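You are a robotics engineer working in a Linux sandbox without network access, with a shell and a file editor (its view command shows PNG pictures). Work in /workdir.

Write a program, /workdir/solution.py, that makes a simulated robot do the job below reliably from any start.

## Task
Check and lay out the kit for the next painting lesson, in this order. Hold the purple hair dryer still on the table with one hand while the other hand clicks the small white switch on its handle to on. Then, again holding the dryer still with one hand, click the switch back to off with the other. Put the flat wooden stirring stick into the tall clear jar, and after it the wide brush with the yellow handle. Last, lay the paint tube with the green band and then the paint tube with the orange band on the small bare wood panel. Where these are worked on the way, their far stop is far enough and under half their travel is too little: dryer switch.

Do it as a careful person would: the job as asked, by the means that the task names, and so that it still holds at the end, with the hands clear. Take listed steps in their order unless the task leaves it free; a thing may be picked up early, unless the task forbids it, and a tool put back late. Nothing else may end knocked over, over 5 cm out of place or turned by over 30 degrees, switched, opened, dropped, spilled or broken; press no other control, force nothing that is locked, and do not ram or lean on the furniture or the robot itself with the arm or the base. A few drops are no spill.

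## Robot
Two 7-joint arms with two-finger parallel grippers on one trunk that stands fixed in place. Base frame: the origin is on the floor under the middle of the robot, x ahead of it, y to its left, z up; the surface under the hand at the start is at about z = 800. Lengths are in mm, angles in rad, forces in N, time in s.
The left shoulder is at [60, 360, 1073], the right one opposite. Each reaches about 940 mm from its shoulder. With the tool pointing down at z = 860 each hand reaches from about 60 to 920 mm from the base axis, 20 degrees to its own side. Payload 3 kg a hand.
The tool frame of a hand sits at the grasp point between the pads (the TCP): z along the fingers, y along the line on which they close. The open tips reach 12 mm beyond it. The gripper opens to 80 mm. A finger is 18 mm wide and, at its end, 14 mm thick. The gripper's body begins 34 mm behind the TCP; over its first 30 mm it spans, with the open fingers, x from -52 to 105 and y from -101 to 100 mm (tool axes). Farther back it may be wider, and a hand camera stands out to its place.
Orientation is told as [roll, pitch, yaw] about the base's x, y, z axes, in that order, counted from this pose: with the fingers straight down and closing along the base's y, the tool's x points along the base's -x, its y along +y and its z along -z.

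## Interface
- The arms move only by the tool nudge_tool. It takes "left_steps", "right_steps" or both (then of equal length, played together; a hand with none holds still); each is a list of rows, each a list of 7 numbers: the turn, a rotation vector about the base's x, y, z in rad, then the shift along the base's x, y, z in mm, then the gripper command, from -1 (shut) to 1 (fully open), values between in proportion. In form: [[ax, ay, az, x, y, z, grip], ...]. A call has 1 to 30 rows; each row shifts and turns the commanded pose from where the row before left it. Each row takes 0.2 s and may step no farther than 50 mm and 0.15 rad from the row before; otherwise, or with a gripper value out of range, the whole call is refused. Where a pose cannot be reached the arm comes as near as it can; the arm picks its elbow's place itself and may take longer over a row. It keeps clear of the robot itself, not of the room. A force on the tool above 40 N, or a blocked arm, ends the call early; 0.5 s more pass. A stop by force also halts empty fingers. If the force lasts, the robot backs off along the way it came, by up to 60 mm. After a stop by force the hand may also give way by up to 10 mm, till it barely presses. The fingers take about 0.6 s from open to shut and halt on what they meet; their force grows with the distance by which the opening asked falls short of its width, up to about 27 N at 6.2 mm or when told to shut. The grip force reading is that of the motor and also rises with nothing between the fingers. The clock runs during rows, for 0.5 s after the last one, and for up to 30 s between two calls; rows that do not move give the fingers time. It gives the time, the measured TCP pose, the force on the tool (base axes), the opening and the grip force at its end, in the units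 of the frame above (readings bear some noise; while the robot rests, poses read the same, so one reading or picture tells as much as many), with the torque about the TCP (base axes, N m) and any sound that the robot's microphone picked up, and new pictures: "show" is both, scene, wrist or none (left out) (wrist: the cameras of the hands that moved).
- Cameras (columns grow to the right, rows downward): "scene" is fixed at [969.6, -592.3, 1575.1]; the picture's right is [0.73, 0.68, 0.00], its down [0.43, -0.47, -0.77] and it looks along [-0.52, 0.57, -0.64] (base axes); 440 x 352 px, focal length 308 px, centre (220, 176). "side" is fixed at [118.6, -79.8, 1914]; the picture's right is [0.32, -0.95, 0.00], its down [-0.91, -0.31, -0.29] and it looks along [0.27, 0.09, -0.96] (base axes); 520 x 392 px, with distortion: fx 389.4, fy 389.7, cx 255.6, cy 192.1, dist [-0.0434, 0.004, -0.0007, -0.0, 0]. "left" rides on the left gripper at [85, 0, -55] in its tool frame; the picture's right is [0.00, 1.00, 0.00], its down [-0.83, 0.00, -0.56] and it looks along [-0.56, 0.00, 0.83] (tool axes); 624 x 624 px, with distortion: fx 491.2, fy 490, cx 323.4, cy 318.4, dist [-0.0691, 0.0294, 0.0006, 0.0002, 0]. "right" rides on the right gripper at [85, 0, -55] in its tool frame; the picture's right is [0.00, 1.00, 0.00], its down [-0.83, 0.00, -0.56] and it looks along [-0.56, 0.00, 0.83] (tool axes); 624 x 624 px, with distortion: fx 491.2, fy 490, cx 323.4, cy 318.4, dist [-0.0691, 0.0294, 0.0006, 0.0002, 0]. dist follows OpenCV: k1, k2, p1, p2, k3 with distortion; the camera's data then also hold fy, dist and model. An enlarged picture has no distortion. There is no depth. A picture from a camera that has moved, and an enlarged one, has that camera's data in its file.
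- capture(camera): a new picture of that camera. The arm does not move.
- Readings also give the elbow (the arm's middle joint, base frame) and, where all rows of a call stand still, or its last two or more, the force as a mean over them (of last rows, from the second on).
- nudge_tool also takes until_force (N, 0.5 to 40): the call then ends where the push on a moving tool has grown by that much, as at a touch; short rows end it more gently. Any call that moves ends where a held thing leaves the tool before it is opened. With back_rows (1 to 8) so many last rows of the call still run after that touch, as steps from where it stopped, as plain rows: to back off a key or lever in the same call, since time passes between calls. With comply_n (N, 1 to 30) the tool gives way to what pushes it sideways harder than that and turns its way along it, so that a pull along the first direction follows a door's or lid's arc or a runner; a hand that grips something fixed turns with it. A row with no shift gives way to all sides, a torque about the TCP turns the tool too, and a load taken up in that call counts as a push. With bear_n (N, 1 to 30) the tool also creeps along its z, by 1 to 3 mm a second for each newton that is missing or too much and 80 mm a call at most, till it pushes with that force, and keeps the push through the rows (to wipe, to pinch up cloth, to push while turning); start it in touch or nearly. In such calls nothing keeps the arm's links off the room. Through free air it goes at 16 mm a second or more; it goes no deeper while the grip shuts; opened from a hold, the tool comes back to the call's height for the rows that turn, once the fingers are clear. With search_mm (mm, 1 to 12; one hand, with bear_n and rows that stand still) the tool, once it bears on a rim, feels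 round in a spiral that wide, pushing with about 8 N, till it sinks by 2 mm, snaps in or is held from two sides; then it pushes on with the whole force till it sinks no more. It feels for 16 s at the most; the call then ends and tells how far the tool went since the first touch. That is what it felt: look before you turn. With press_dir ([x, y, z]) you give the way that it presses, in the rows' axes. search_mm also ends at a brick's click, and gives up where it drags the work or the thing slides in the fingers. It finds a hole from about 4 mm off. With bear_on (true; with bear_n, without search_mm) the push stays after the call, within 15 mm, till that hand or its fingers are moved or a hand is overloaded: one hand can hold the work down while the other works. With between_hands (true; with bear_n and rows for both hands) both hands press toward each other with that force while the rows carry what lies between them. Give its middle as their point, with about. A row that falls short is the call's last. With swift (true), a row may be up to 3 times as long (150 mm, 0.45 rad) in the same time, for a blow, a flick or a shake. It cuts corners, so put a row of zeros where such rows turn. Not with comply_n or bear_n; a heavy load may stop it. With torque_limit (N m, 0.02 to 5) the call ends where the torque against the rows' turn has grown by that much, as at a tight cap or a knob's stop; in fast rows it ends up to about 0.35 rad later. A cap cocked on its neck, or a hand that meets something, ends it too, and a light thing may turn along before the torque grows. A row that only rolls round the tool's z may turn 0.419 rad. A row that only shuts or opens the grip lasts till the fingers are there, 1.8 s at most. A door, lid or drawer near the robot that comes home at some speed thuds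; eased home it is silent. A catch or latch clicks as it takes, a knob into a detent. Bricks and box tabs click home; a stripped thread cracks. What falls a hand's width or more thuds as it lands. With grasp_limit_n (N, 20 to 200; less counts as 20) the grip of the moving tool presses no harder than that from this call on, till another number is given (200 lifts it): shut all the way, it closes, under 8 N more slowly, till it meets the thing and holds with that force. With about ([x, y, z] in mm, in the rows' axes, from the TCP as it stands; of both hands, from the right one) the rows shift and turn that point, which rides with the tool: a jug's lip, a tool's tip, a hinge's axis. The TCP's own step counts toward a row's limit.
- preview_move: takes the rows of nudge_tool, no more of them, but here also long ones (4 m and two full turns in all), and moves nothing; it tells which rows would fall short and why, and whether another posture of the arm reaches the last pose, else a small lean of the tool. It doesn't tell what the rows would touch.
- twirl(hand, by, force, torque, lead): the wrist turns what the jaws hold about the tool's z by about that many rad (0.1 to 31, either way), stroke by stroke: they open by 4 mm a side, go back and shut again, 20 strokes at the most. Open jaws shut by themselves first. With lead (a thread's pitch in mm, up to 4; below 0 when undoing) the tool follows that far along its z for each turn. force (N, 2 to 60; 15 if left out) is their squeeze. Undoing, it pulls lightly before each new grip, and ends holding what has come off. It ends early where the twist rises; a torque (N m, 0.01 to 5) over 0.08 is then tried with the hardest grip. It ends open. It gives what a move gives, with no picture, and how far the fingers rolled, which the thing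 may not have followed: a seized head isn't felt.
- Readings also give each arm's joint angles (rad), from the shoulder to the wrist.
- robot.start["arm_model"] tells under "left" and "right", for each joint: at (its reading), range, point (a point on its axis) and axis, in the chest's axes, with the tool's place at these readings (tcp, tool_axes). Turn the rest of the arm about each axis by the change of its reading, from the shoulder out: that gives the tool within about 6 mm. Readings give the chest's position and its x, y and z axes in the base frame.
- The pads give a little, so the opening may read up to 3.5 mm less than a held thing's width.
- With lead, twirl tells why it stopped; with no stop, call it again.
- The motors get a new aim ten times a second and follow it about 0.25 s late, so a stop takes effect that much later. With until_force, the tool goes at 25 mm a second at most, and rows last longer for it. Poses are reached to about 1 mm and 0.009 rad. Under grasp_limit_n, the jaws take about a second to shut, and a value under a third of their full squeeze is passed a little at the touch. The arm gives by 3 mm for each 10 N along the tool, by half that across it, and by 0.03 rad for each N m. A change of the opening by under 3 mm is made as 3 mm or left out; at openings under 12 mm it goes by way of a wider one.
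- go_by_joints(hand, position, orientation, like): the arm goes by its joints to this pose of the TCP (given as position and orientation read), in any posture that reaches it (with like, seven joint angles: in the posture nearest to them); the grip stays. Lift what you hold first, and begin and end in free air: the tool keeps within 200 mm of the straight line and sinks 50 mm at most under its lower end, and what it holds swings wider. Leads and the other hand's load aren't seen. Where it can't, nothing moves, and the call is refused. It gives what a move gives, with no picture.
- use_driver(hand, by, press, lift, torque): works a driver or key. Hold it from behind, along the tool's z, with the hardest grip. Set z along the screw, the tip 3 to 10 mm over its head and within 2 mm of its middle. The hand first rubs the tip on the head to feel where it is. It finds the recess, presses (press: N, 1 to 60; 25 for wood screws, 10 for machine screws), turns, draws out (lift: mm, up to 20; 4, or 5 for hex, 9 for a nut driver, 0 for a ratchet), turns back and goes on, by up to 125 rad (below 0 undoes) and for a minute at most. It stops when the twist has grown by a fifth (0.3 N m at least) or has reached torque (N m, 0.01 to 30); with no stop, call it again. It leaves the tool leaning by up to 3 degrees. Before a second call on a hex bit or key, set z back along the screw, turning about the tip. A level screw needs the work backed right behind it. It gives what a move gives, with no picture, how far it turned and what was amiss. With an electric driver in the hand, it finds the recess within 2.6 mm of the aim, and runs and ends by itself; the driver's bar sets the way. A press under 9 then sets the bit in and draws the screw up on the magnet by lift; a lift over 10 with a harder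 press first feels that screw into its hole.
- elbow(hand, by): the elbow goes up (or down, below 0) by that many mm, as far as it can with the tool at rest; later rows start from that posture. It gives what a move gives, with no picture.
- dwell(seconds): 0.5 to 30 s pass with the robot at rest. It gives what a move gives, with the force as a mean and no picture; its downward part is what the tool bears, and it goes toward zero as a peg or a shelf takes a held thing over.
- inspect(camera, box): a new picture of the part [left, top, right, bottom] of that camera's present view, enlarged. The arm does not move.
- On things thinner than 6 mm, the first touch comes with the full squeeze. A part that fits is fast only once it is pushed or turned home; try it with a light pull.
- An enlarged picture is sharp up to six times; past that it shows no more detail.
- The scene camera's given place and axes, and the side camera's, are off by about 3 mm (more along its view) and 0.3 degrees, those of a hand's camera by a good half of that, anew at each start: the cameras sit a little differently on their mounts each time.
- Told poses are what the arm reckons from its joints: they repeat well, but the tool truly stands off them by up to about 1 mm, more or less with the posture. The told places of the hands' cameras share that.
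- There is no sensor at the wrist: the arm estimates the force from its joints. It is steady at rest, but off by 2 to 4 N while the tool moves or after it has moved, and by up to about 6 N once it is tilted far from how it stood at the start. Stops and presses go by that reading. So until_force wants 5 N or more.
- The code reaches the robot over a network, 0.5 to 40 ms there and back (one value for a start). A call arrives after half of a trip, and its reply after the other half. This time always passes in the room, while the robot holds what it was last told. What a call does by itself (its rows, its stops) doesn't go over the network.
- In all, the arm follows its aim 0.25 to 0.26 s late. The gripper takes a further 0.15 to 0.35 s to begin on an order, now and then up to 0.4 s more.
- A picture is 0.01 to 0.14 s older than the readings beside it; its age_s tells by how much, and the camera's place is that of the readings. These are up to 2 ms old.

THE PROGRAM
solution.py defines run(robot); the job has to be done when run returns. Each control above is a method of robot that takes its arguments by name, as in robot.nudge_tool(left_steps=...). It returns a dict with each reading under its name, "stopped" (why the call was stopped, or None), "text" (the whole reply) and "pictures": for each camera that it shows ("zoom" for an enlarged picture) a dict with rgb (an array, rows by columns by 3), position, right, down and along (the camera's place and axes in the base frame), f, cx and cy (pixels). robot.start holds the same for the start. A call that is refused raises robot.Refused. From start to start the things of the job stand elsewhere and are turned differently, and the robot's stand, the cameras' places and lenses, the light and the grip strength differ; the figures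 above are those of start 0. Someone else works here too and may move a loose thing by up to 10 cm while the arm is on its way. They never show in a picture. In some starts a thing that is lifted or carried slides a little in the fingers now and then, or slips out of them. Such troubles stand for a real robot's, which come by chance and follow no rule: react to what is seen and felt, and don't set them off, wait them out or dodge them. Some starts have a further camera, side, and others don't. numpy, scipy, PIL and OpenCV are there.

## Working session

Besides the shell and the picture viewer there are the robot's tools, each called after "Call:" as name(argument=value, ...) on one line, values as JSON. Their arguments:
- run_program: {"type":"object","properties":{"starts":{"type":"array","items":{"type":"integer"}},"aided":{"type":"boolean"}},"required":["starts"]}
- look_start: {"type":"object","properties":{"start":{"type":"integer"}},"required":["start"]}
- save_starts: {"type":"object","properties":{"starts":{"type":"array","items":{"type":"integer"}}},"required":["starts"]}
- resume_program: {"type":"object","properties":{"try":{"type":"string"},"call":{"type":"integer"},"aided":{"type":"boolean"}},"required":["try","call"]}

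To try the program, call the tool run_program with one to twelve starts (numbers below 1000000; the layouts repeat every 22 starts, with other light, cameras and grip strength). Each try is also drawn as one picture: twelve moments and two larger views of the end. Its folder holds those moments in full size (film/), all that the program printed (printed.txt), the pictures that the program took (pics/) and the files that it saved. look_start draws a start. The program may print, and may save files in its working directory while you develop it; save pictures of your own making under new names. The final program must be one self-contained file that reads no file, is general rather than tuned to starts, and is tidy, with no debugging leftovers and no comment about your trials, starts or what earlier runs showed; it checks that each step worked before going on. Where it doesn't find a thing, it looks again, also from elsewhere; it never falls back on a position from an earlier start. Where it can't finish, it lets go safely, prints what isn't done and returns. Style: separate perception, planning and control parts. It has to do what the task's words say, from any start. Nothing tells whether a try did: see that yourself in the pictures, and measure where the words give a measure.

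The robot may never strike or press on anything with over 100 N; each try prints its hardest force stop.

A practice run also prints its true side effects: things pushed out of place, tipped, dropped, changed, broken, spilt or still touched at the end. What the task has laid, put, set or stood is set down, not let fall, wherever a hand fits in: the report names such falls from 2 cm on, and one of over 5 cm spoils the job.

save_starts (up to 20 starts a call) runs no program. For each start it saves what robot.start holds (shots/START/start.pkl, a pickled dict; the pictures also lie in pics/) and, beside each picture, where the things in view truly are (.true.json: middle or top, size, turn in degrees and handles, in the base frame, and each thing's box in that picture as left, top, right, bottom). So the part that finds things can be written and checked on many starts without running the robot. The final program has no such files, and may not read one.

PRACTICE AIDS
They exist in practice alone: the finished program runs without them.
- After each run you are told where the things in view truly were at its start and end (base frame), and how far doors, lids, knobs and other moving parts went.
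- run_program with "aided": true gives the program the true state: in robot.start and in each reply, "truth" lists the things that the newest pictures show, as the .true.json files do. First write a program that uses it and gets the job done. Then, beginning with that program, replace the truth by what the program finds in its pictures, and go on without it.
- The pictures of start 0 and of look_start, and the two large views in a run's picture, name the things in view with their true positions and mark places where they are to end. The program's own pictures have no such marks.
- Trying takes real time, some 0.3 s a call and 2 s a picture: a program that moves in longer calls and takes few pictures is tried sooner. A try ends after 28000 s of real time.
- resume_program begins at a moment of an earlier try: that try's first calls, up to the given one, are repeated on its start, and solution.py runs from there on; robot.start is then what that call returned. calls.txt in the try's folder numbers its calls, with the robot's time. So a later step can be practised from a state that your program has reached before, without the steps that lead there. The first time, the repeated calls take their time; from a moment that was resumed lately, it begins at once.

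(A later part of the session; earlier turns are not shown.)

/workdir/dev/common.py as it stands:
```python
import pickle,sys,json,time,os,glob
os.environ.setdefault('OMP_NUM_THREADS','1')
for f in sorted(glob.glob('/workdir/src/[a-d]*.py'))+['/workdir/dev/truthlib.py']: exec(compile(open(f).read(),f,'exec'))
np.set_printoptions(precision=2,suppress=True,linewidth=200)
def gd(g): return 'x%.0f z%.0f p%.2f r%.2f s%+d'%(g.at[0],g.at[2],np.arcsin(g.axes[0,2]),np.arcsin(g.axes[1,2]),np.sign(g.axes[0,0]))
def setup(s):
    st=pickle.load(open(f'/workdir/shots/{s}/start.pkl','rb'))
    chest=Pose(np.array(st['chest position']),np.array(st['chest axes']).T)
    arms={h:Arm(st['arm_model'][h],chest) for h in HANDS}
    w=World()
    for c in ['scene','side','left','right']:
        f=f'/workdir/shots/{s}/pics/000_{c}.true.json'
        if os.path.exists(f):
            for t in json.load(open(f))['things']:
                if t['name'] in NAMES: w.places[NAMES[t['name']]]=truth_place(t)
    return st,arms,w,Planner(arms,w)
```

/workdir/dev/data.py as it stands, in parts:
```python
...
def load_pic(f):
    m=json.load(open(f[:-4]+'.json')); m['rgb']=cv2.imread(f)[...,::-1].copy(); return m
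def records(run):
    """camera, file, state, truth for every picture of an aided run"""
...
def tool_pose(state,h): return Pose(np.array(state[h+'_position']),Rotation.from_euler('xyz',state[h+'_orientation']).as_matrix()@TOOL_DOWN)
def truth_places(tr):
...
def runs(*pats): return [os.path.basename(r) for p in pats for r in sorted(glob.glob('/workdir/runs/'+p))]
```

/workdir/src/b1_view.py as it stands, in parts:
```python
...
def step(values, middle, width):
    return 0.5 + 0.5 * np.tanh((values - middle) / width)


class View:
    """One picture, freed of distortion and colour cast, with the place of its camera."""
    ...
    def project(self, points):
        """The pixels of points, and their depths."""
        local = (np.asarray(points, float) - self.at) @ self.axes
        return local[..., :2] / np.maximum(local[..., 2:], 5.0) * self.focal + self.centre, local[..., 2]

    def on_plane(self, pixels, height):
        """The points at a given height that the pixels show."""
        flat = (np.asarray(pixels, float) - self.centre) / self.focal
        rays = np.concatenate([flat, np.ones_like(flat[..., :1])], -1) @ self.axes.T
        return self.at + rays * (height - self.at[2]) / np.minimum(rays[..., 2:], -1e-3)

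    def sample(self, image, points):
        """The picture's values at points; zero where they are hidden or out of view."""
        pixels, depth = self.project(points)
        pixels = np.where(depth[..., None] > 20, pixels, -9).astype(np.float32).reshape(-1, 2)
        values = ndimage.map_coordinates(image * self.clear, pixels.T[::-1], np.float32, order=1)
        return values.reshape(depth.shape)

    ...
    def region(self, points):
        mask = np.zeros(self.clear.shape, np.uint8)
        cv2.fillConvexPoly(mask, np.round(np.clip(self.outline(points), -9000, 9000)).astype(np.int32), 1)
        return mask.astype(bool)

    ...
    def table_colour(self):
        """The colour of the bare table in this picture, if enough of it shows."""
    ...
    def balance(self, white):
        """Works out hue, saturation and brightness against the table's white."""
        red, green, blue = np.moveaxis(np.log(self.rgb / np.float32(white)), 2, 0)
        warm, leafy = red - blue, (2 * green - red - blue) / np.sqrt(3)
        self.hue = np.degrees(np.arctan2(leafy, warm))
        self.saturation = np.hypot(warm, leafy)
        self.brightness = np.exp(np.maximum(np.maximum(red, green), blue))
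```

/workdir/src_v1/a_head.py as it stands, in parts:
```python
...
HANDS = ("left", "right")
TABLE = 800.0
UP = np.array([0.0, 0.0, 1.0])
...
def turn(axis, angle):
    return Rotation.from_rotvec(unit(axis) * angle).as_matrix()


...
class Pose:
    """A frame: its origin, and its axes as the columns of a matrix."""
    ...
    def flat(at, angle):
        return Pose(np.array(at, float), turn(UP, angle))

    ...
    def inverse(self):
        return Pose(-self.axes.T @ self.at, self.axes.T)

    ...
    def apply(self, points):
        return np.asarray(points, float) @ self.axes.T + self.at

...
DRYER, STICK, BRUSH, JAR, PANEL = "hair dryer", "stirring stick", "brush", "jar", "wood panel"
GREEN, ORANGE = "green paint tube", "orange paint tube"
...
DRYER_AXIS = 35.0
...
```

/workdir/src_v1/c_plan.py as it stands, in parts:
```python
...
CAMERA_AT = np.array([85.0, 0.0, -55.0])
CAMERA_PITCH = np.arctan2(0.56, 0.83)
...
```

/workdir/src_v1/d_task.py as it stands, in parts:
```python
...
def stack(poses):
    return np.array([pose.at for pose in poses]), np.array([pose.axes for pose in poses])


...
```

View /workdir/tmp/m1.png

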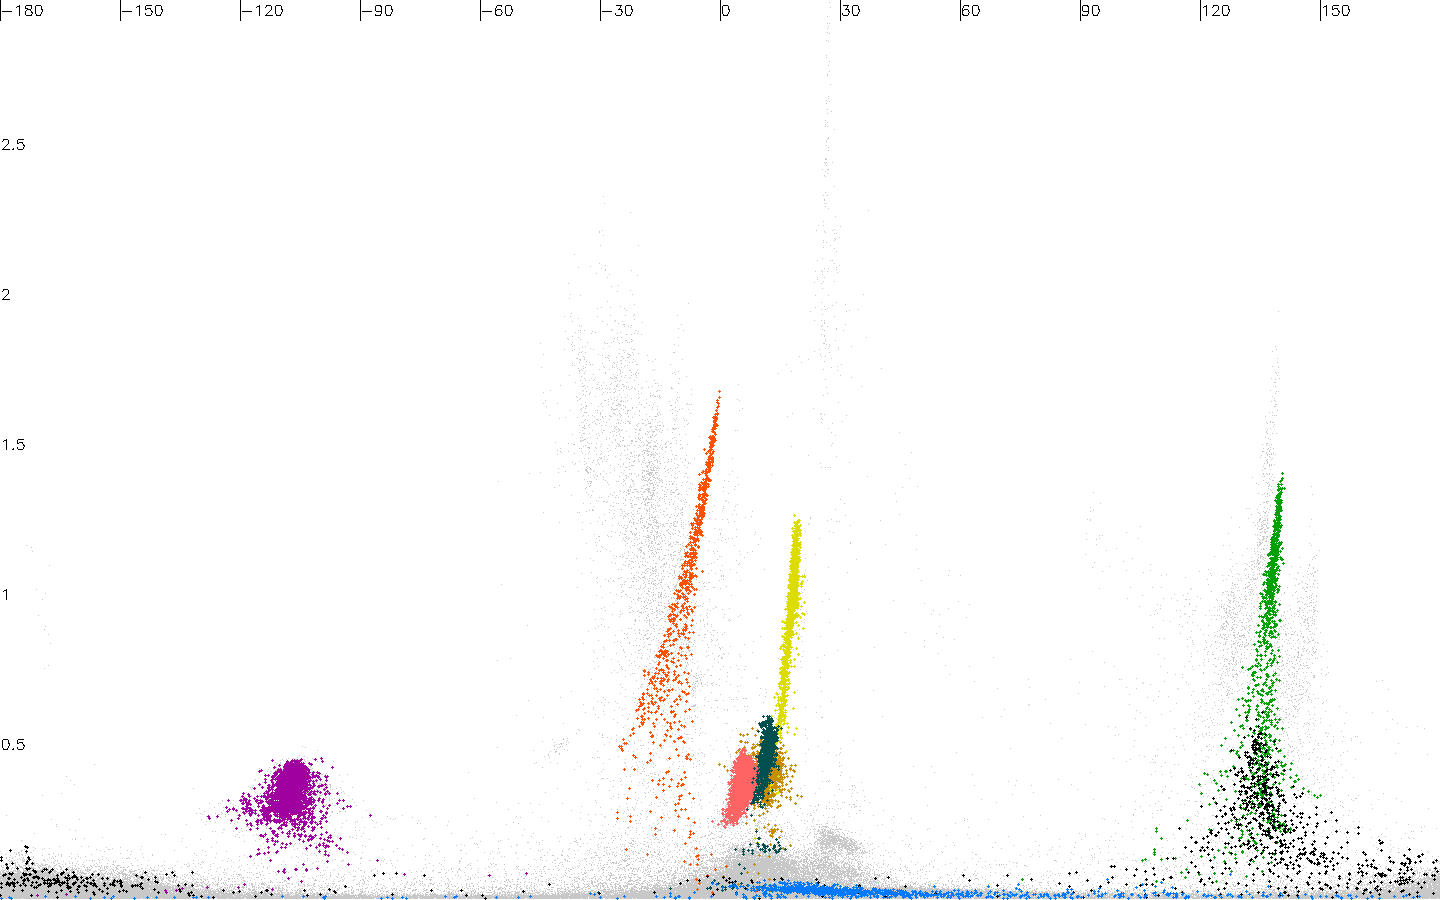

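```bash
cd /workdir; cat >> src/b1_view.py <<'EOF'

    def paint(self, name):
        """For each pixel, how well its colour agrees with a paint, from 0 to 1."""
        if name not in self.maps:
            hue, saturation, brightness = PAINTS[name]
            agreement = np.ones_like(self.hue)
            if hue:
                agreement *= step(hue[1] - np.abs((self.hue - hue[0] + 180) % 360 - 180), 0, 2.5)
            for values, (low, high) in ((self.saturation, saturation), (self.brightness, brightness)):
                agreement *= step(values, low, 0.01 + 0.12 * abs(low)) * step(high - values, 0, 0.01 + 0.1 * high)
            self.maps[name] = agreement.astype(np.float32)
        return self.maps[name]

    def blurred(self, name, width):
        clear = self.clear.astype(np.float32)
        return cv2.GaussianBlur(self.paint(name) * clear, (0, 0), width) / (cv2.GaussianBlur(clear, (0, 0), width) + 1e-3)


def depths_inside(view, parts, pose, pixels):
    """For each part, from the farthest to the nearest: its paint, and how deep the pixels lie within its outline."""
    placed = [(pose.apply(part.points), part) for part in parts]
    placed.sort(key=lambda item: (item[1].on_top, -np.linalg.norm(item[0] - view.at, axis=1).min()))
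    for points, part in placed:
        outline = view.outline(points)
        edges = np.roll(outline, -1, 0) - outline
        normals = edges[:, ::-1] * [-1, 1] / (np.linalg.norm(edges, axis=1, keepdims=True) + 1e-9)
        yield part.paint, (pixels @ normals.T - (outline * normals).sum(1)).min(1)


def render(view, parts, pose, pixels, softness):
    """How much of each pixel each paint covers, with soft edges."""
    covers = {part.paint: np.zeros(len(pixels)) for part in parts if part.paint}
    for paint, depth in depths_inside(view, parts, pose, pixels):
        cover = step(depth, 0, softness)
        for name, so_far in covers.items():
            so_far += cover * ((name == paint) - so_far)
    return covers


def pixels_per_mm(view, parts, pose):
    middle = pose.apply(np.vstack([part.points for part in parts if part.paint]).mean(0))
    return view.focal[0] / max(np.linalg.norm(middle - view.at), 60.0)


def fit(views, parts, place, count, blurs=(4.0, 1.6, 0.6)):
    """Adjusts count numbers, each worth about a mm, until the parts at place(numbers) cover their paints."""
    numbers = np.zeros(count)
    for blur in blurs:
        targets = []
        for view in views:
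            pose = place(numbers)
            width = max(0.8, blur * pixels_per_mm(view, parts, pose))
            band = np.zeros(view.clear.shape, np.uint8)
            outlines = [np.clip(view.outline(pose.apply(part.points)), -9000, 9000).astype(np.int32)
                        for part in parts if part.paint]
            cv2.polylines(band, outlines, True, 1, int(5 * width + 4))
            rows, columns = np.nonzero(band & view.clear)
            chosen = np.random.default_rng(0).permutation(len(rows))[:1800]
            rows, columns = rows[chosen], columns[chosen]
            seen = {part.paint: view.blurred(part.paint, width)[rows, columns] for part in parts if part.paint}
            targets.append((view, np.column_stack([columns, rows]).astype(float), seen, 1.25 * width + 0.3))

        def misfit(trial):
            errors = [0.01 * trial]
            for view, pixels, seen, softness in targets:
                errors += [cover - seen[paint] for paint, cover in render(view, parts, place(trial), pixels, softness).items()]
            return np.concatenate(errors)

        def slopes(trial):
            here = misfit(trial)
            return np.column_stack([(misfit(trial + 0.05 * row) - here) / 0.05 for row in np.eye(count)])

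        numbers = optimize.least_squares(misfit, numbers, slopes, max_nfev=12, ftol=1e-3, x_scale=4 * blur).x
    return numbers


def agreement(view, parts, pose):
    """How well the picture bears out the parts at this pose (1 at best), and how much of them is in view."""
    scale = pixels_per_mm(view, parts, pose)
    corners = view.project(pose.apply(np.vstack([part.points for part in parts if part.paint])))[0]
    low, high = np.clip(corners.min(0) - 7 * scale, -700, 1300), np.clip(corners.max(0) + 7 * scale, -700, 1300)
    spacing = max(1, int(np.sqrt(np.prod(high - low) / 14000)))
    columns, rows = np.meshgrid(*(np.arange(int(a), int(b) + 1, spacing) for a, b in zip(low, high)))
    within = (columns >= 0) & (columns < view.clear.shape[1]) & (rows >= 0) & (rows < view.clear.shape[0])
    index = (np.where(within, rows, 0), np.where(within, columns, 0))
    clear = view.clear[index] > 0
    scores, shares = [], []
    for paint, cover in render(view, parts, pose, np.column_stack([columns.ravel(), rows.ravel()]), 0.5).items():
        cover, seen = cover.reshape(rows.shape) > 0.5, view.paint(paint)[index]
        margin = max(0.7 * scale, 1.2) / spacing
        inside, apart = ndimage.distance_transform_edt(cover) > margin, ndimage.distance_transform_edt(~cover)
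        around = (apart > 2 * margin) & (apart < 6 * scale / spacing) & clear
        shares.append((inside & clear).sum() / max(inside.sum(), 1))
        scores.append(seen[inside & clear].mean() - seen[around].mean() if shares[-1] and around.any() else 0.0)
    weights = np.array([WEIGHTS.get(paint, 1.0) for paint in dict.fromkeys(part.paint for part in parts if part.paint)])
    share = weights @ shares / weights.sum()
    return float(weights @ np.multiply(scores, shares) / (weights @ shares + 1e-9)), float(share)


def top_map(view, height, spacing):
    """The points, at a height, of a grid over that part of the table which is in view."""
    rows, columns = view.clear.shape
    corners = view.on_plane([[0, 0], [columns, 0], [0, rows], [columns, rows]], height)[:, :2]
    low, high = np.clip(corners.min(0), *REACH), np.clip(corners.max(0), *REACH)
    x, y = np.meshgrid(*(np.arange(a - 40, b + 40, spacing) for a, b in zip(low, high)))
    return np.stack([x, y, np.full_like(x, height)], -1)


def peaks(score, count, apart):
    """The indices of the highest local peaks."""
    rows, columns = np.nonzero(score == ndimage.maximum_filter(score, apart))
    order = np.argsort(-score[rows, columns])[:count]
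    return list(zip(rows[order], columns[order]))


def candidates(view, name, floor, count=4, spacing=2.5):
    """Rough places of a lying thing: where its pattern of paints, seen from above, matches best."""
    parts = [part for part in PARTS[name] if part.paint]
    grid = top_map(view, floor + SIGHT_HEIGHT[name], spacing)
    maps = {part.paint: view.sample(view.paint(part.paint), grid) for part in parts}
    clear = view.sample(np.ones(view.clear.shape), grid)
    middle = np.r_[np.vstack([part.points for part in parts]).mean(0)[:2], 0]
    half = int(max(np.linalg.norm((part.points - middle)[:, :2], axis=1).max() for part in parts) / spacing) + 5
    best, yaws = np.full(clear.shape, -np.inf), np.zeros(clear.shape)
    for yaw in np.radians(np.arange(0, 180 if name in (STICK, PANEL) else 360, 6)):
        score = 0
        for paint, seen in maps.items():
            shape = np.zeros((2 * half + 1,) * 2, np.uint8)
            for part in parts:
                if part.paint == paint:
                    corners = ((part.points - middle) @ turn(UP, yaw).T)[:, :2] / spacing + half
                    cv2.fillConvexPoly(shape, cv2.convexHull(np.round(corners * 8).astype(np.int32)), 1, shift=3)
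            around = cv2.dilate(shape, np.ones((7, 7))) - cv2.dilate(shape, np.ones((3, 3)))
            pattern = np.float32(shape / shape.sum() - around / around.sum())
            score = score + WEIGHTS.get(paint, 1.0) * cv2.filter2D(seen - 0.3 * clear, -1, pattern, borderType=cv2.BORDER_CONSTANT)
        yaws[score > best] = yaw
        best = np.maximum(best, score)
    least = 0.25 * sum(WEIGHTS.get(paint, 1.0) for paint in maps)
    return [Pose.flat([*grid[index][:2], floor], yaws[index]) @ Pose.flat(-middle, 0)
            for index in peaks(best, count, 13) if best[index] > least]


def nudged(pose):
    """Places near a pose, by two shifts and a turn on the level."""
    return lambda numbers: pose @ Pose.flat([numbers[0], numbers[1], 0], numbers[2] / 60)
EOF
cat > src/a2_parts.py <<'EOF'


@dataclass(frozen=True)
class Part:
    """A convex piece of a thing, as the cameras see it. A part with no paint only hides others."""
    paint: str
    points: np.ndarray
    on_top: int = 0


def box(low, high):
    return np.array(list(itertools.product(*zip(low, high))), float)


def lathe(*sections):
    """Points round an x axis; each section is x, half width, half thickness and the height of its middle."""
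    angles = np.linspace(0, 2 * np.pi, 28, endpoint=False)
    return np.array([[x, wide * np.cos(angle), height + thick * np.sin(angle)]
                     for x, wide, thick, height in sections for angle in angles])


def rod(height, *sections):
    return lathe(*[(x, radius, radius, height) for x, radius in sections])


def tube_parts(paint):
    tail, band, shoulder, neck = (-59, 21.5, 0.8, 2), (15, 16.2, 11.4, 11.4), (35, 14.2, 13.4, 14), (41, 13.5, 13.5, 14.8)
    return [Part("", lathe(tail, band)), Part(paint, lathe(band, shoulder)), Part("", lathe(shoulder, neck)),
            Part("dark", lathe((44, 11.2, 11.2, 15.2), (58, 10.6, 10.6, 17)))]


ACROSS = Pose.flat([0, 0, 0], np.pi / 2)
PARTS = {
    DRYER: [Part("purple", ACROSS.apply(rod(DRYER_AXIS, (-46, 28), (-36, 35), (34, 35), (112, 24.7)))),
            Part("", ACROSS.apply(rod(DRYER_AXIS, (112, 24.7), (130, 23.5)))),
            Part("", ACROSS.apply(rod(DRYER_AXIS, (-46, 28), (-52, 18)))),
            Part("purple", rod(DRYER_AXIS, (28, 17), (145, 15), (155, 10.5))),
            Part("", box([45.5, -8, 51], [79, 8, 52]), on_top=1)],
    STICK: [Part("wood", box([-75, -8, 0], [75, 8, 3]))],
    BRUSH: [Part("yellow", rod(4.5, (-100, 2), (-50, 3.9), (0, 4.8), (35, 4))),
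            Part("", lathe((35, 4, 4, 4.5), (74, 13, 4, 4.5))),
            Part("wood", lathe((74, 13, 4, 4.5), (100, 14, 3, 4.5)))],
    GREEN: tube_parts("green"),
    ORANGE: tube_parts("orange"),
    PANEL: [Part("wood", box([-76, -63.5, 0], [76, 63.5, 9]))],
}
SIGHT_HEIGHT = {DRYER: 35.0, STICK: 2.0, BRUSH: 4.5, GREEN: 18.0, ORANGE: 18.0, PANEL: 7.0}
# Paints: hue (middle, half width, in degrees), and the ranges of saturation and of brightness against the table.
PAINTS = {"purple": ((-107, 32), (0.16, 2), (0.08, 3)), "wood": ((9, 13), (0.2, 0.75), (0.2, 3)),
          "yellow": ((18, 9), (0.52, 3), (0.2, 3)), "green": ((136, 18), (0.4, 3), (0.08, 3)),
          "orange": ((-9, 17), (0.6, 3), (0.3, 3)), "dark": (None, (-1, 0.55), (-1, 0.52))}
WEIGHTS = {"dark": 0.7, "yellow": 2.5}
# The part of the table on which the things are sought.
REACH = (np.array([180.0, -560.0]), np.array([980.0, 620.0]))
EOF
cat > dev/vis.py <<'EOF'
exec(open('/workdir/dev/data.py').read())
COL={'purple':(255,0,255),'wood':(0,0,255),'yellow':(255,0,0),'green':(0,255,0),'orange':(255,255,0),'dark':(0,255,255),'':(255,255,255)}
def raw_view(x):
    p=load_pic(x['file']); v=View(p,Pose(np.array(p['position']),np.array([p['right'],p['down'],p['along']]).T))
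    if x['camera'] in HANDS:
        T=tool_pose(x['state'],x['camera']); half=x['state'][x['camera']+'_gripper_width']/2
        for s in (-1,1):
            v.clear[v.region(T.apply(np.vstack([box([-11,s*(half-2),-10],[11,s*(half+17),13]),box([-13,s*(half+10),-36],[13,s*(half+32),-20])])))]=0
    wh=v.table_colour(); v.balance(wh if wh is not None else np.full(3,130.)); return v
def draw(v,items,k=1,crop=None):
    im=cv2.resize(np.clip(v.rgb[...,::-1]*(0.6+0.4*v.clear[...,None])*1.25,0,255).astype(np.uint8),None,fx=k,fy=k,interpolation=cv2.INTER_CUBIC)
    for parts,pose in items:
        for part in parts:
            o=(np.clip(v.outline(pose.apply(part.points)),-3000,3000)+.5)*k-.5
            cv2.polylines(im,[np.round(o*8).astype(np.int32)],True,COL.get(part.paint,(0,128,255)),1,cv2.LINE_AA,3)
    if crop:
        c=(v.project(crop[0])[0]*k).astype(int); h=crop[1]//2
        im=cv2.getRectSubPix(im,(2*h,2*h),(float(c[0]),float(c[1])))
    return im
def sheet(ims,nc,out='/workdir/tmp/m1.png'):
    ims=list(ims)
    while len(ims)%nc: ims.append(np.zeros_like(ims[0]))
    cv2.imwrite(out,np.vstack([np.hstack(ims[i:i+nc]) for i in range(0,len(ims),nc)]))
def err(n,p,t):
    d=(t.inverse()@p); a=np.degrees(d.yaw)
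    if n in(STICK,PANEL): a=(a+90)%180-90
    return np.r_[d.at[:2],a]
EOF
cat > tmp/t.py <<'EOF'
exec(open('dev/vis.py').read())
T=truth_places(records('006_start0')[2]['truth'])
ims=[]
for f,n,k in [('003_right',DRYER,1.3),('008_right',DRYER,1.3),('012_right',ORANGE,2.2),('016_right',GREEN,2),('020_right',BRUSH,1.5),('003_right',ORANGE,3)]:
    v=raw_view(dict(file=f'runs/003_start0/pics/{f}.png',camera='x')); v.clear[450:,:150]=0; v.clear[450:,500:]=0
    t0=time.time(); c=candidates(v,n,TABLE); t1=time.time()
    pl=nudged(c[0]); p=pl(fit([v],PARTS[n],pl,3)); print(n,len(c),err(n,c[0],T[n]),err(n,p,T[n]),agreement(v,PARTS[n],p),t1-t0,time.time()-t1)
    ims.append(draw(v,[(PARTS[n],p)],k,(p.apply([55,35,35]) if n==DRYER else p.at,620)))
sheet(ims,3)
EOF
python3 tmp/t.py
```

```text
Traceback (most recent call last):
  File "/workdir/tmp/t.py", line 1, in <module>
    exec(open('dev/vis.py').read())
    ~~~~^^^^^^^^^^^^^^^^^^^^^^^^^^^
  File "<string>", line 1, in <module>
  File "<string>", line 1, in <module>
  File "<string>", line 3, in <module>
  File "/workdir/src/a2_parts.py", line 3, in <module>
    @dataclass(frozen=True)
     ^^^^^^^^^
NameError: name 'dataclass' is not defined
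```

View /workdir/tmp/m1.png

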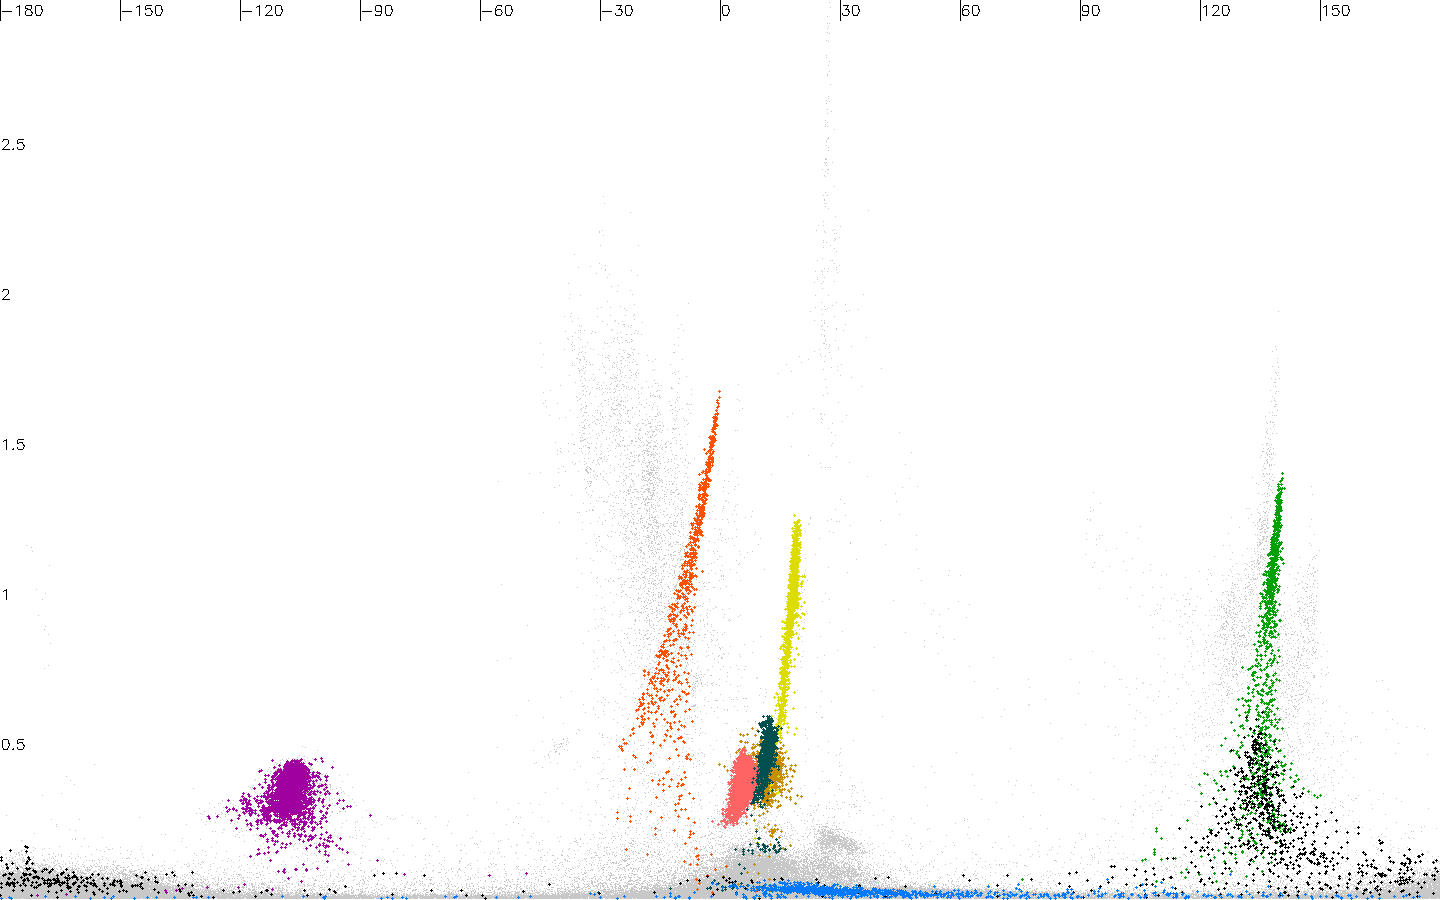

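```bash
cd /workdir; mv src/a_head.py src/a1_head.py; python3 tmp/t.py || rm tmp/m1.png
```

```text
hair dryer 4 [-1.29 -1.67  0.  ] [ 0.17 -1.77  0.85] (0.8746535769299117, 1.0) 0.16347289085388184 0.12865090370178223
hair dryer 4 [-2.11  1.83  0.  ] [-1.44  2.45 -0.68] (0.8166537872730983, 1.0) 0.2191169261932373 0.1993556022644043
orange paint tube 3 [-1.4  -3.11  3.  ] [-2.6   1.29 -2.56] (0.7642861091802193, 1.0) 0.2027590274810791 0.15227341651916504
green paint tube 4 [-1.54 -2.63  5.  ] [-1.04  0.44 -0.46] (0.911515789337274, 1.0) 0.16562318801879883 0.12357187271118164
brush 4 [2.84 2.02 2.  ] [0.4  0.41 0.05] (0.9905314868412978, 1.0) 0.31250619888305664 0.15716338157653809
orange paint tube 4 [-3.85 -2.95  3.  ] [-3.98  0.93 -1.38] (0.7011241295140311, 1.0) 0.2065112590789795 0.10740399360656738
```

View /workdir/tmp/m1.png

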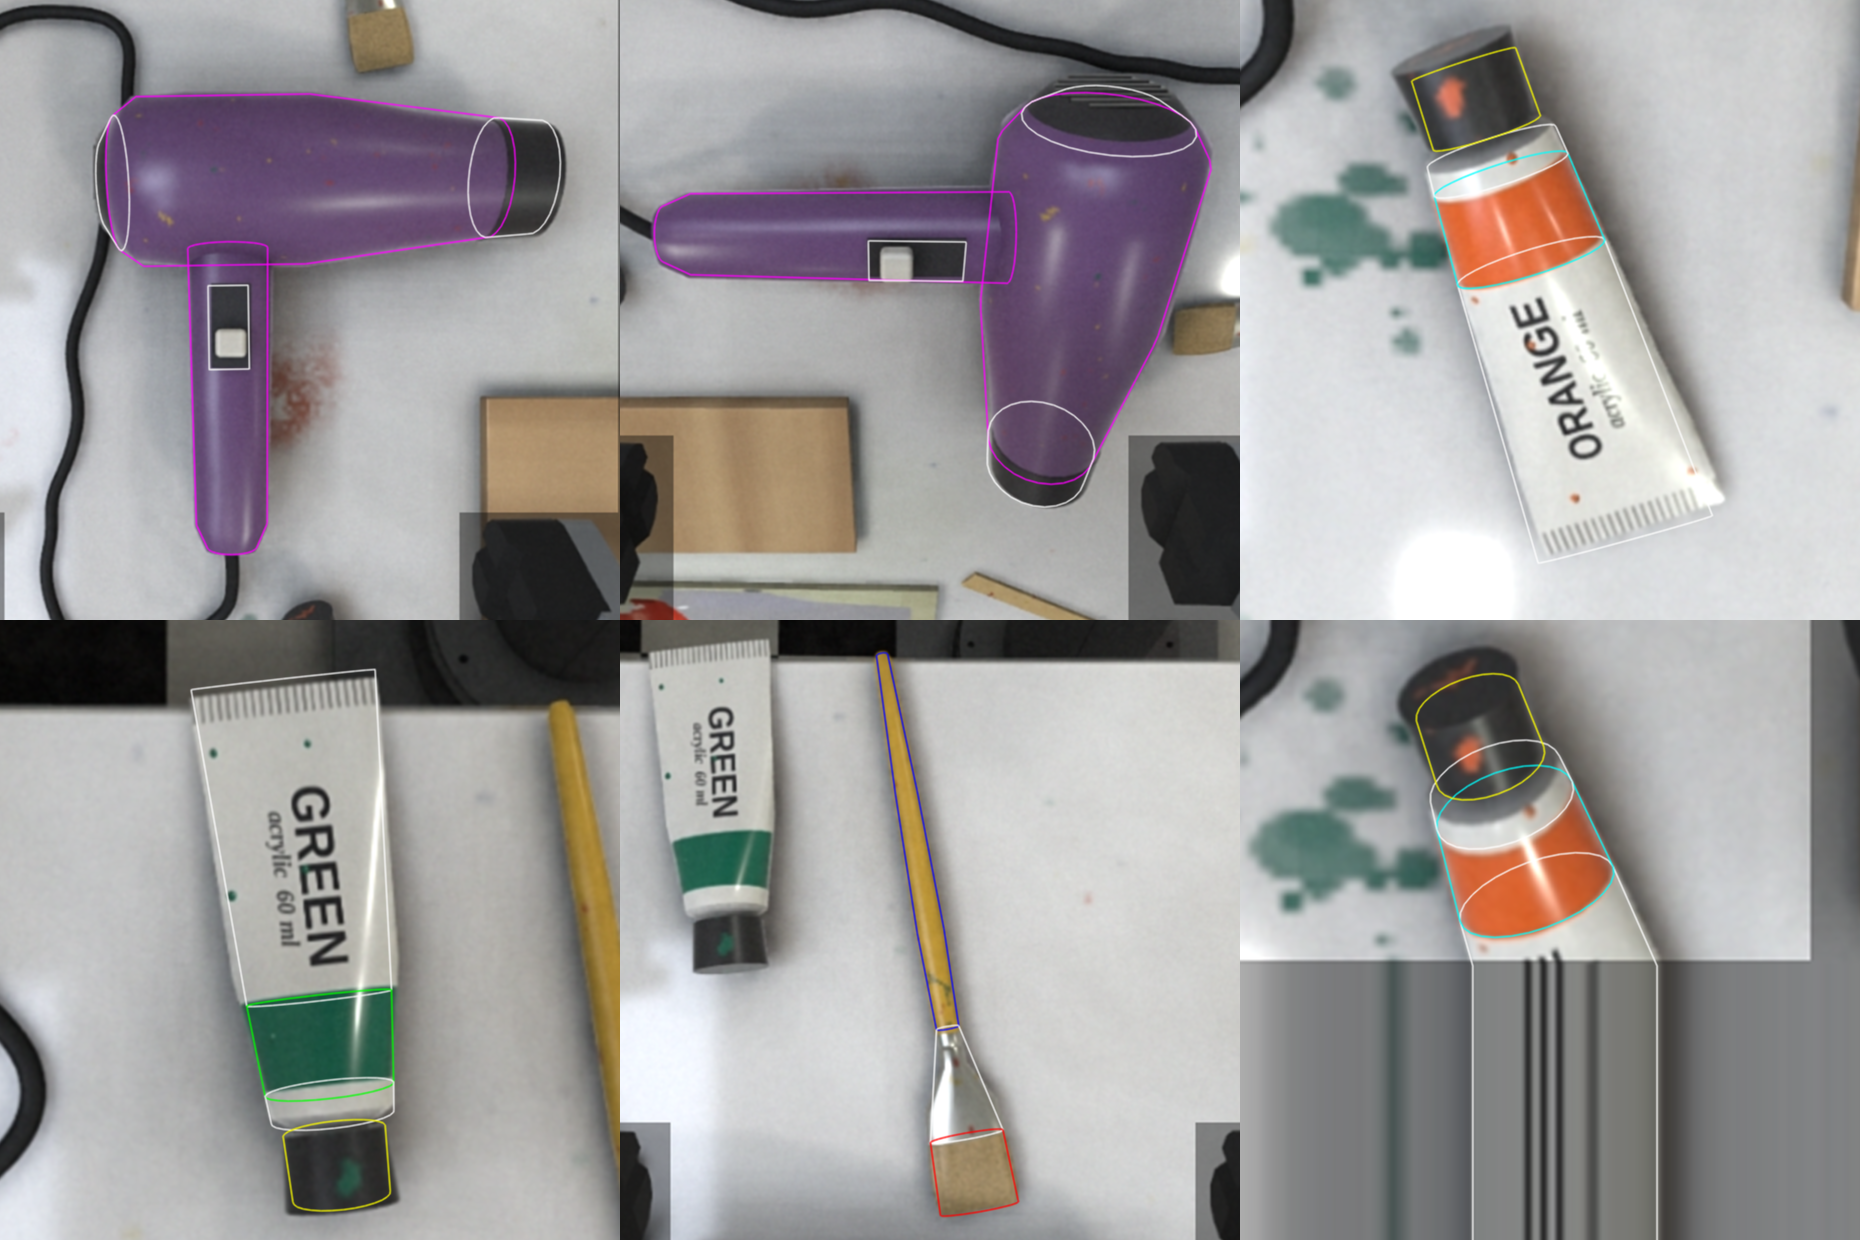

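```bash
cd /workdir; cat > tmp/t.py <<'EOF'
exec(open('dev/vis.py').read())
MOUNT=Pose(CAMERA_AT,np.array([[0,1,0],[-np.cos(CAMERA_PITCH),0,-np.sin(CAMERA_PITCH)],[-np.sin(CAMERA_PITCH),0,np.cos(CAMERA_PITCH)]]).T)
x=records('004_start0')[0]; p=load_pic(x['file']); T=tool_pose(x['state'],'left'); print(T.axes.T@np.array([p['right'],p['down'],p['along']]).T,MOUNT.axes)
B={}
for r in runs('004*','007*'):
    for h in HANDS:
        vs=[]
        for x in records(r):
            if x['camera']==h and x['survey']:
                v=raw_view(x); vs.append(v.brightness)
        B[r,h]=np.max(vs,0)
pickle.dump(B,open('tmp/B.pkl','wb'))
ims=[cv2.resize(np.clip(b[425:]*255,0,255).astype(np.uint8),None,fx=1,fy=1) for b in list(B.values())[:24]]
sheet(ims,3)
print([round(float(b[470:500,80:110].mean()),2) for b in B.values()]); print([round(float(b[535:560,90:105].mean()),2) for b in B.values()]);print([round(float(b[560:590,10:40].mean()),2) for b in B.values()])
EOF
python3 tmp/t.py
```

```text
[[ 0.01 -0.83 -0.56]
 [ 1.    0.    0.  ]
 [-0.   -0.56  0.83]] [[ 0.   -0.83 -0.56]
 [ 1.    0.    0.  ]
 [ 0.   -0.56  0.83]]
[0.2, 0.23, 0.26, 0.25, 0.22, 0.22, 0.21, 0.26, 0.25, 0.23, 0.24, 0.25, 0.25, 0.26, 0.25, 0.3, 0.22, 0.28, 0.25, 0.24, 0.23, 0.24, 0.24, 0.25, 0.23, 0.25, 0.22, 0.23, 0.21, 0.24, 0.23, 0.23, 0.23, 0.23, 0.23, 0.24]
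[0.24, 0.33, 0.27, 0.49, 0.25, 0.51, 0.29, 0.33, 0.31, 0.37, 0.25, 0.35, 0.26, 0.25, 0.35, 0.29, 0.38, 0.33, 0.27, 0.56, 0.25, 0.47, 0.43, 0.48, 0.33, 0.36, 0.37, 0.39, 0.24, 0.27, 0.35, 0.34, 0.26, 0.43, 0.41, 0.38]
[0.67, 0.73, 0.87, 0.76, 0.69, 0.8, 0.69, 0.8, 0.77, 0.71, 0.7, 0.79, 0.89, 0.75, 0.91, 0.88, 0.87, 0.85, 0.73, 0.74, 0.73, 0.77, 0.96, 0.83, 0.79, 0.71, 0.8, 0.61, 0.67, 0.63, 0.88, 0.67, 0.78, 0.7, 0.86, 0.62]
```

View /workdir/tmp/m1.png

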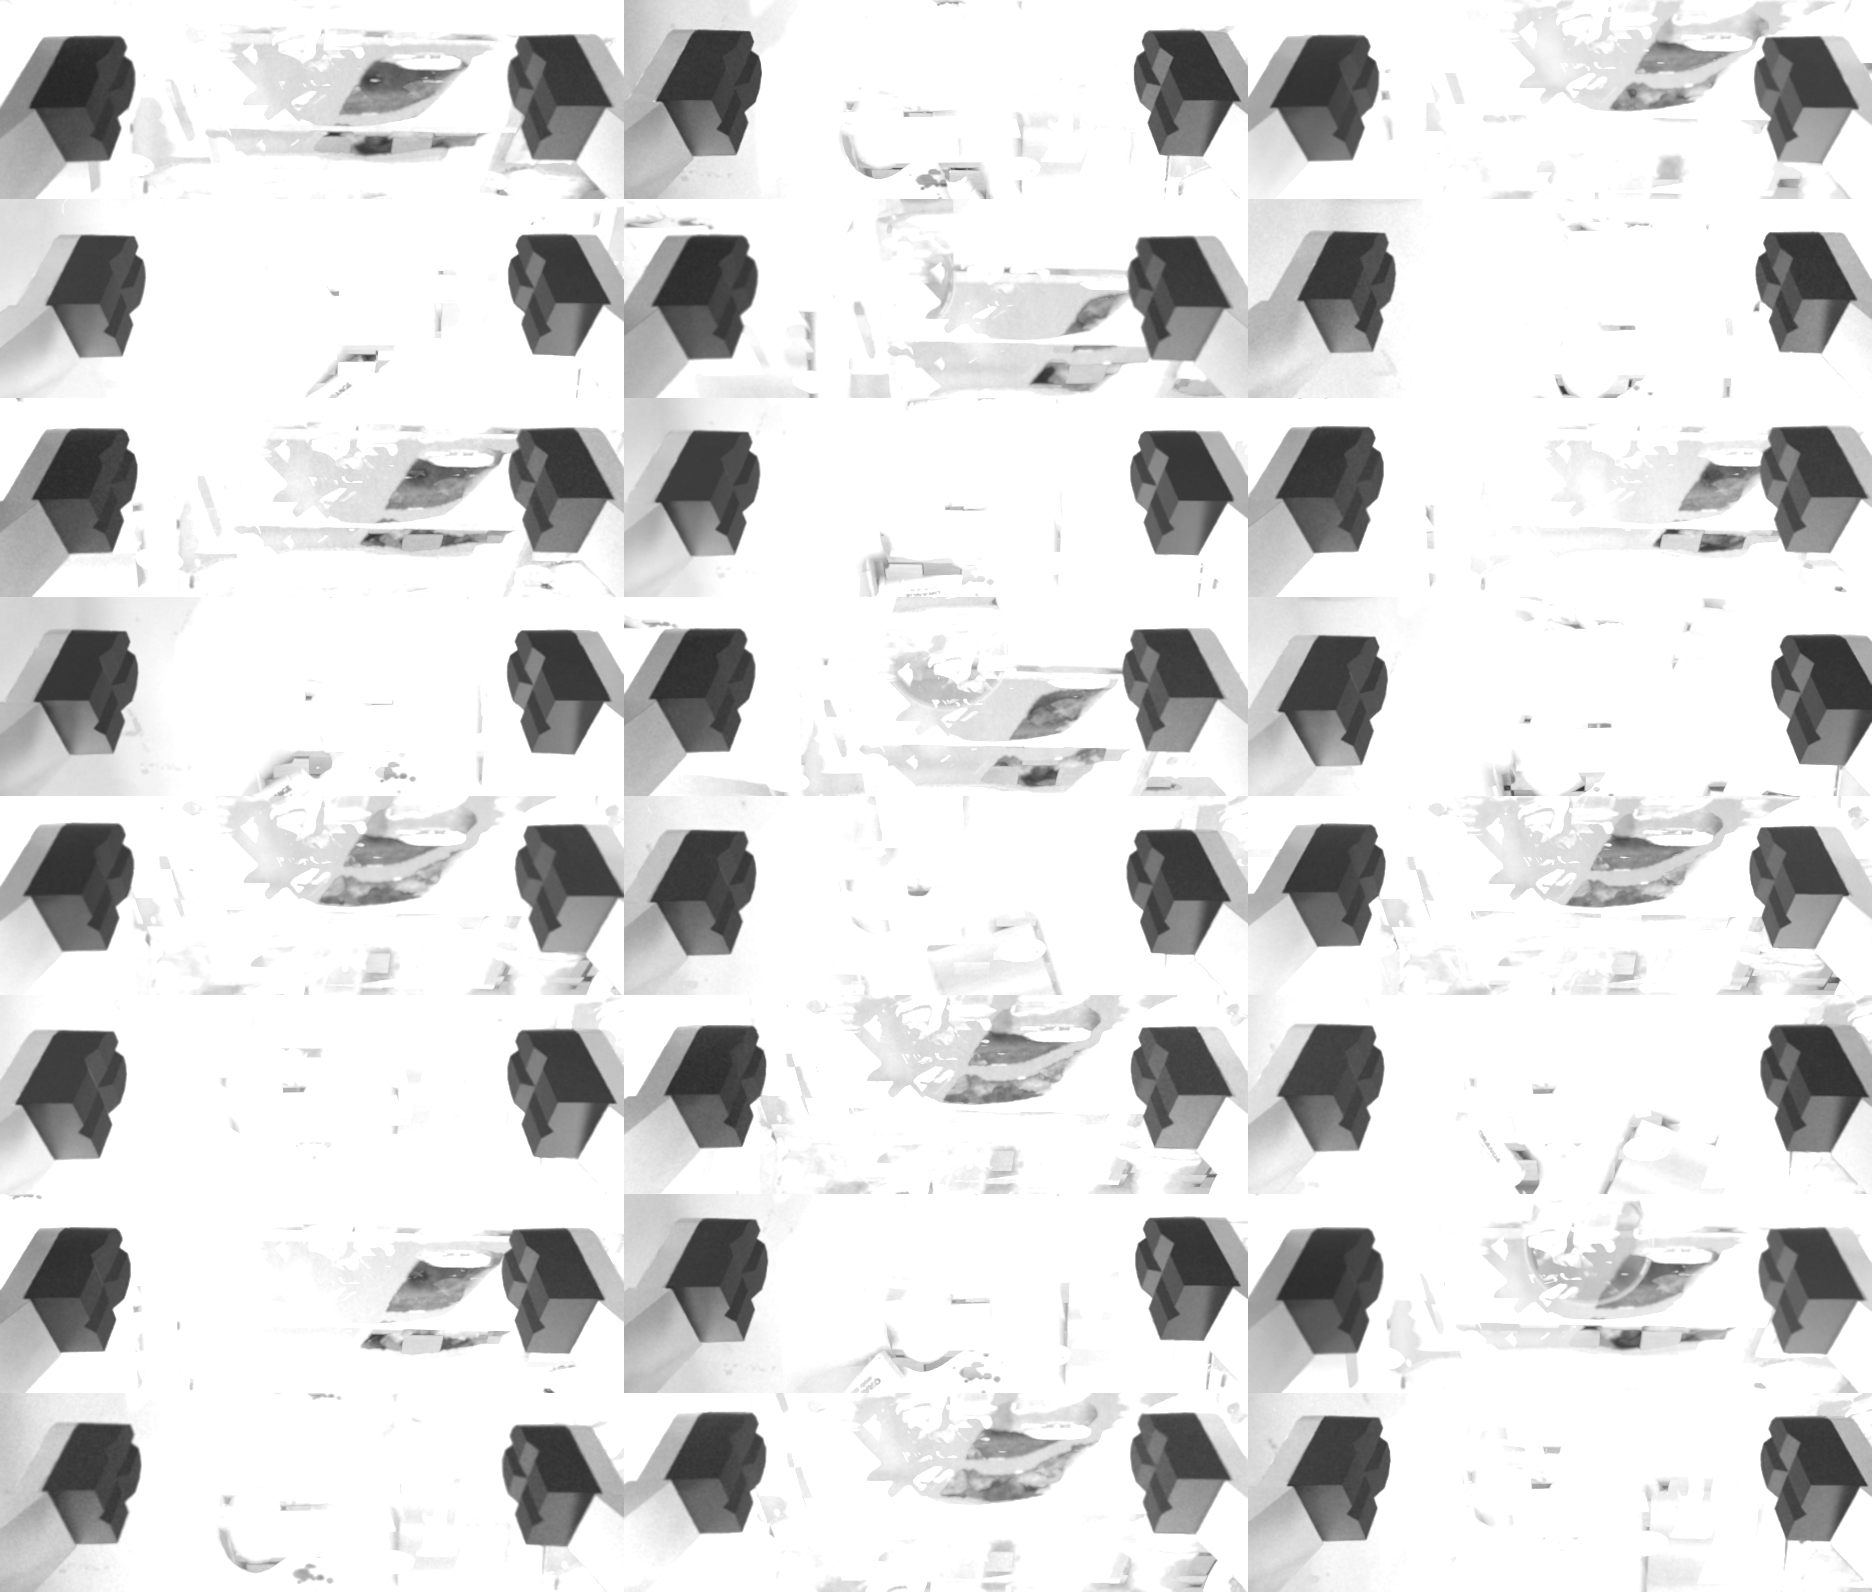

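```bash
cd /workdir; cat > tmp/t.py <<'EOF'
exec(open('dev/vis.py').read())
MOUNT=Pose(CAMERA_AT,np.array([[0,1,0],[-np.cos(CAMERA_PITCH),0,-np.sin(CAMERA_PITCH)],[-np.sin(CAMERA_PITCH),0,np.cos(CAMERA_PITCH)]]).T)
for r in runs('007_start12'):
  for x in records(r)[:45]:
    if x['camera'] in HANDS:
        p=load_pic(x['file']); T=tool_pose(x['state'],x['camera']); C=Pose(np.array(p['position']),np.array([p['right'],p['down'],p['along']]).T)
        T2=C@MOUNT.inverse(); print(x['camera'],T.at,T2.at-T.at,1000*Rotation.from_matrix(T.axes.T@T2.axes).as_rotvec())
B=pickle.load(open('tmp/B.pkl','rb'))
x=records('004_start0')[0]; p=load_pic(x['file'])
v=View(p,MOUNT)
# average after alignment by centroid
ms=[];cs=[]
for b in B.values():
    m=(b<0.55).astype(np.float32); m[:440]=0; m[525:]=0; m[:,170:480]=0
    row=[]
    for sl in (np.s_[:,:312],np.s_[:,312:]):
        mm=np.zeros_like(m); mm[sl]=m[sl]; ys,xs=np.nonzero(mm); top=np.percentile(ys,1); 
        inner=np.percentile(xs,99.5) if sl[1].start is None else np.percentile(xs,.5); row+=[top,inner]
    cs.append(row)
cs=np.array(cs); print(cs.mean(0),cs.std(0),np.median(cs,0))
acc=0
for b,c in zip(B.values(),cs):
    d=np.median(cs,0)-c; acc=acc+cv2.warpAffine(np.minimum(b,1).astype(np.float32),np.float32([[1,0,d[1]],[0,1,d[0]]]),(624,624),borderMode=cv2.BORDER_REPLICATE)
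acc/=len(B); im=cv2.cvtColor((cv2.resize(acc[440:600,10:170],None,fx=6,fy=6,interpolation=cv2.INTER_CUBIC)*255).clip(0,255).astype(np.uint8),cv2.COLOR_GRAY2BGR)
for q in box([-9,-52,-9],[9,-40,11.5]):
    u=(v.project(q)[0]-[10,440]+.5)*6; cv2.circle(im,tuple(u.astype(int)),4,(0,0,255),-1); cv2.putText(im,str(q.astype(int)),tuple(u.astype(int)),0,.5,(0,0,255))
cv2.imwrite('tmp/m1.png',im)
EOF
python3 tmp/t.py
```

```text
left [ 599.6  198.9 1250.2] [ 0.32  0.99 -0.64] [-0.86 -4.14 -0.53]
right [ 600.4 -201.1 1250.1] [ 0.74 -0.02  0.78] [-0.71 -4.47 -1.99]
left [ 400.5  240.5 1249.9] [ 0.3   0.92 -0.68] [-1.76 -4.86 -0.33]
right [ 400.3 -179.5 1250.1] [ 0.83 -0.26  0.25] [-1.64 -3.24 -1.97]
left [573.7 -90.6 961.2] [ 0.03  1.29 -0.48] [-0.1  -4.88 -0.06]
right [ 649.2 -232.9  965.2] [1.15 0.03 0.7 ] [-1.48 -3.47 -0.56]
right [ 648.5 -232.6  884.6] [ 0.99 -0.15  0.63] [-0.94 -3.62 -1.49]
right [ 649.3 -233.4  864.7] [ 0.72 -0.34  0.65] [-1.25 -4.63 -1.98]
right [ 634.1 -233.3  924.1] [ 0.79 -0.44  0.41] [-1.99 -3.52 -1.44]
right [ 635.8 -233.   885.3] [ 0.73 -0.37  0.33] [-1.11 -4.62  0.22]
right [ 636.3 -233.1  864.7] [ 0.76 -0.15  0.33] [-2.51 -4.89 -0.86]
right [ 650.8 -233.2  925. ] [ 0.72 -0.09  0.48] [-1.5  -4.32 -1.37]
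right [435.6 -34.8 943.6] [0.85 0.14 0.23] [ 2.41 -3.6  -0.56]
right [435.9 -34.2 843.1] [0.58 0.1  0.06] [ 1.72 -4.18 -0.46]
right [435.1 -34.8 845.5] [ 0.39 -0.03  0.32] [ 1.51 -4.01  1.13]
right [ 583.8  206.5 1134.5] [ 0.53 -0.46  0.99] [ 0.27 -5.6  -0.13]
right [578.5 200.5 964.4] [ 0.79 -0.42  0.57] [ 0.38 -5.39 -0.5 ]
right [ 589.1  156.6 1117.1] [ 1.25 -0.68  0.51] [ 0.08 -3.05 -2.41]
right [361.8  32.  943.6] [0.9  0.09 0.64] [ 0.63 -5.55 -0.12]
right [362.4  32.8 841.8] [0.73 0.12 0.49] [ 1.92 -5.39 -0.97]
right [362.2  32.4 844.3] [ 0.58 -0.09  0.57] [ 1.25 -4.63  0.72]
right [ 545.7  214.5 1162.2] [ 1.01 -0.69  0.37] [-0.28 -3.69 -1.55]
right [560.8 199.7 975.8] [ 0.77 -0.46  0.72] [ 1.31 -3.47 -0.95]
right [ 529.3  191.3 1117.3] [ 0.54 -0.39  0.22] [ 2.01 -2.36 -0.37]
[457.22 135.56 455.56 503.82] [ 4.78  5.22  6.93 12.57] [457.  135.  457.5 508. ]
```

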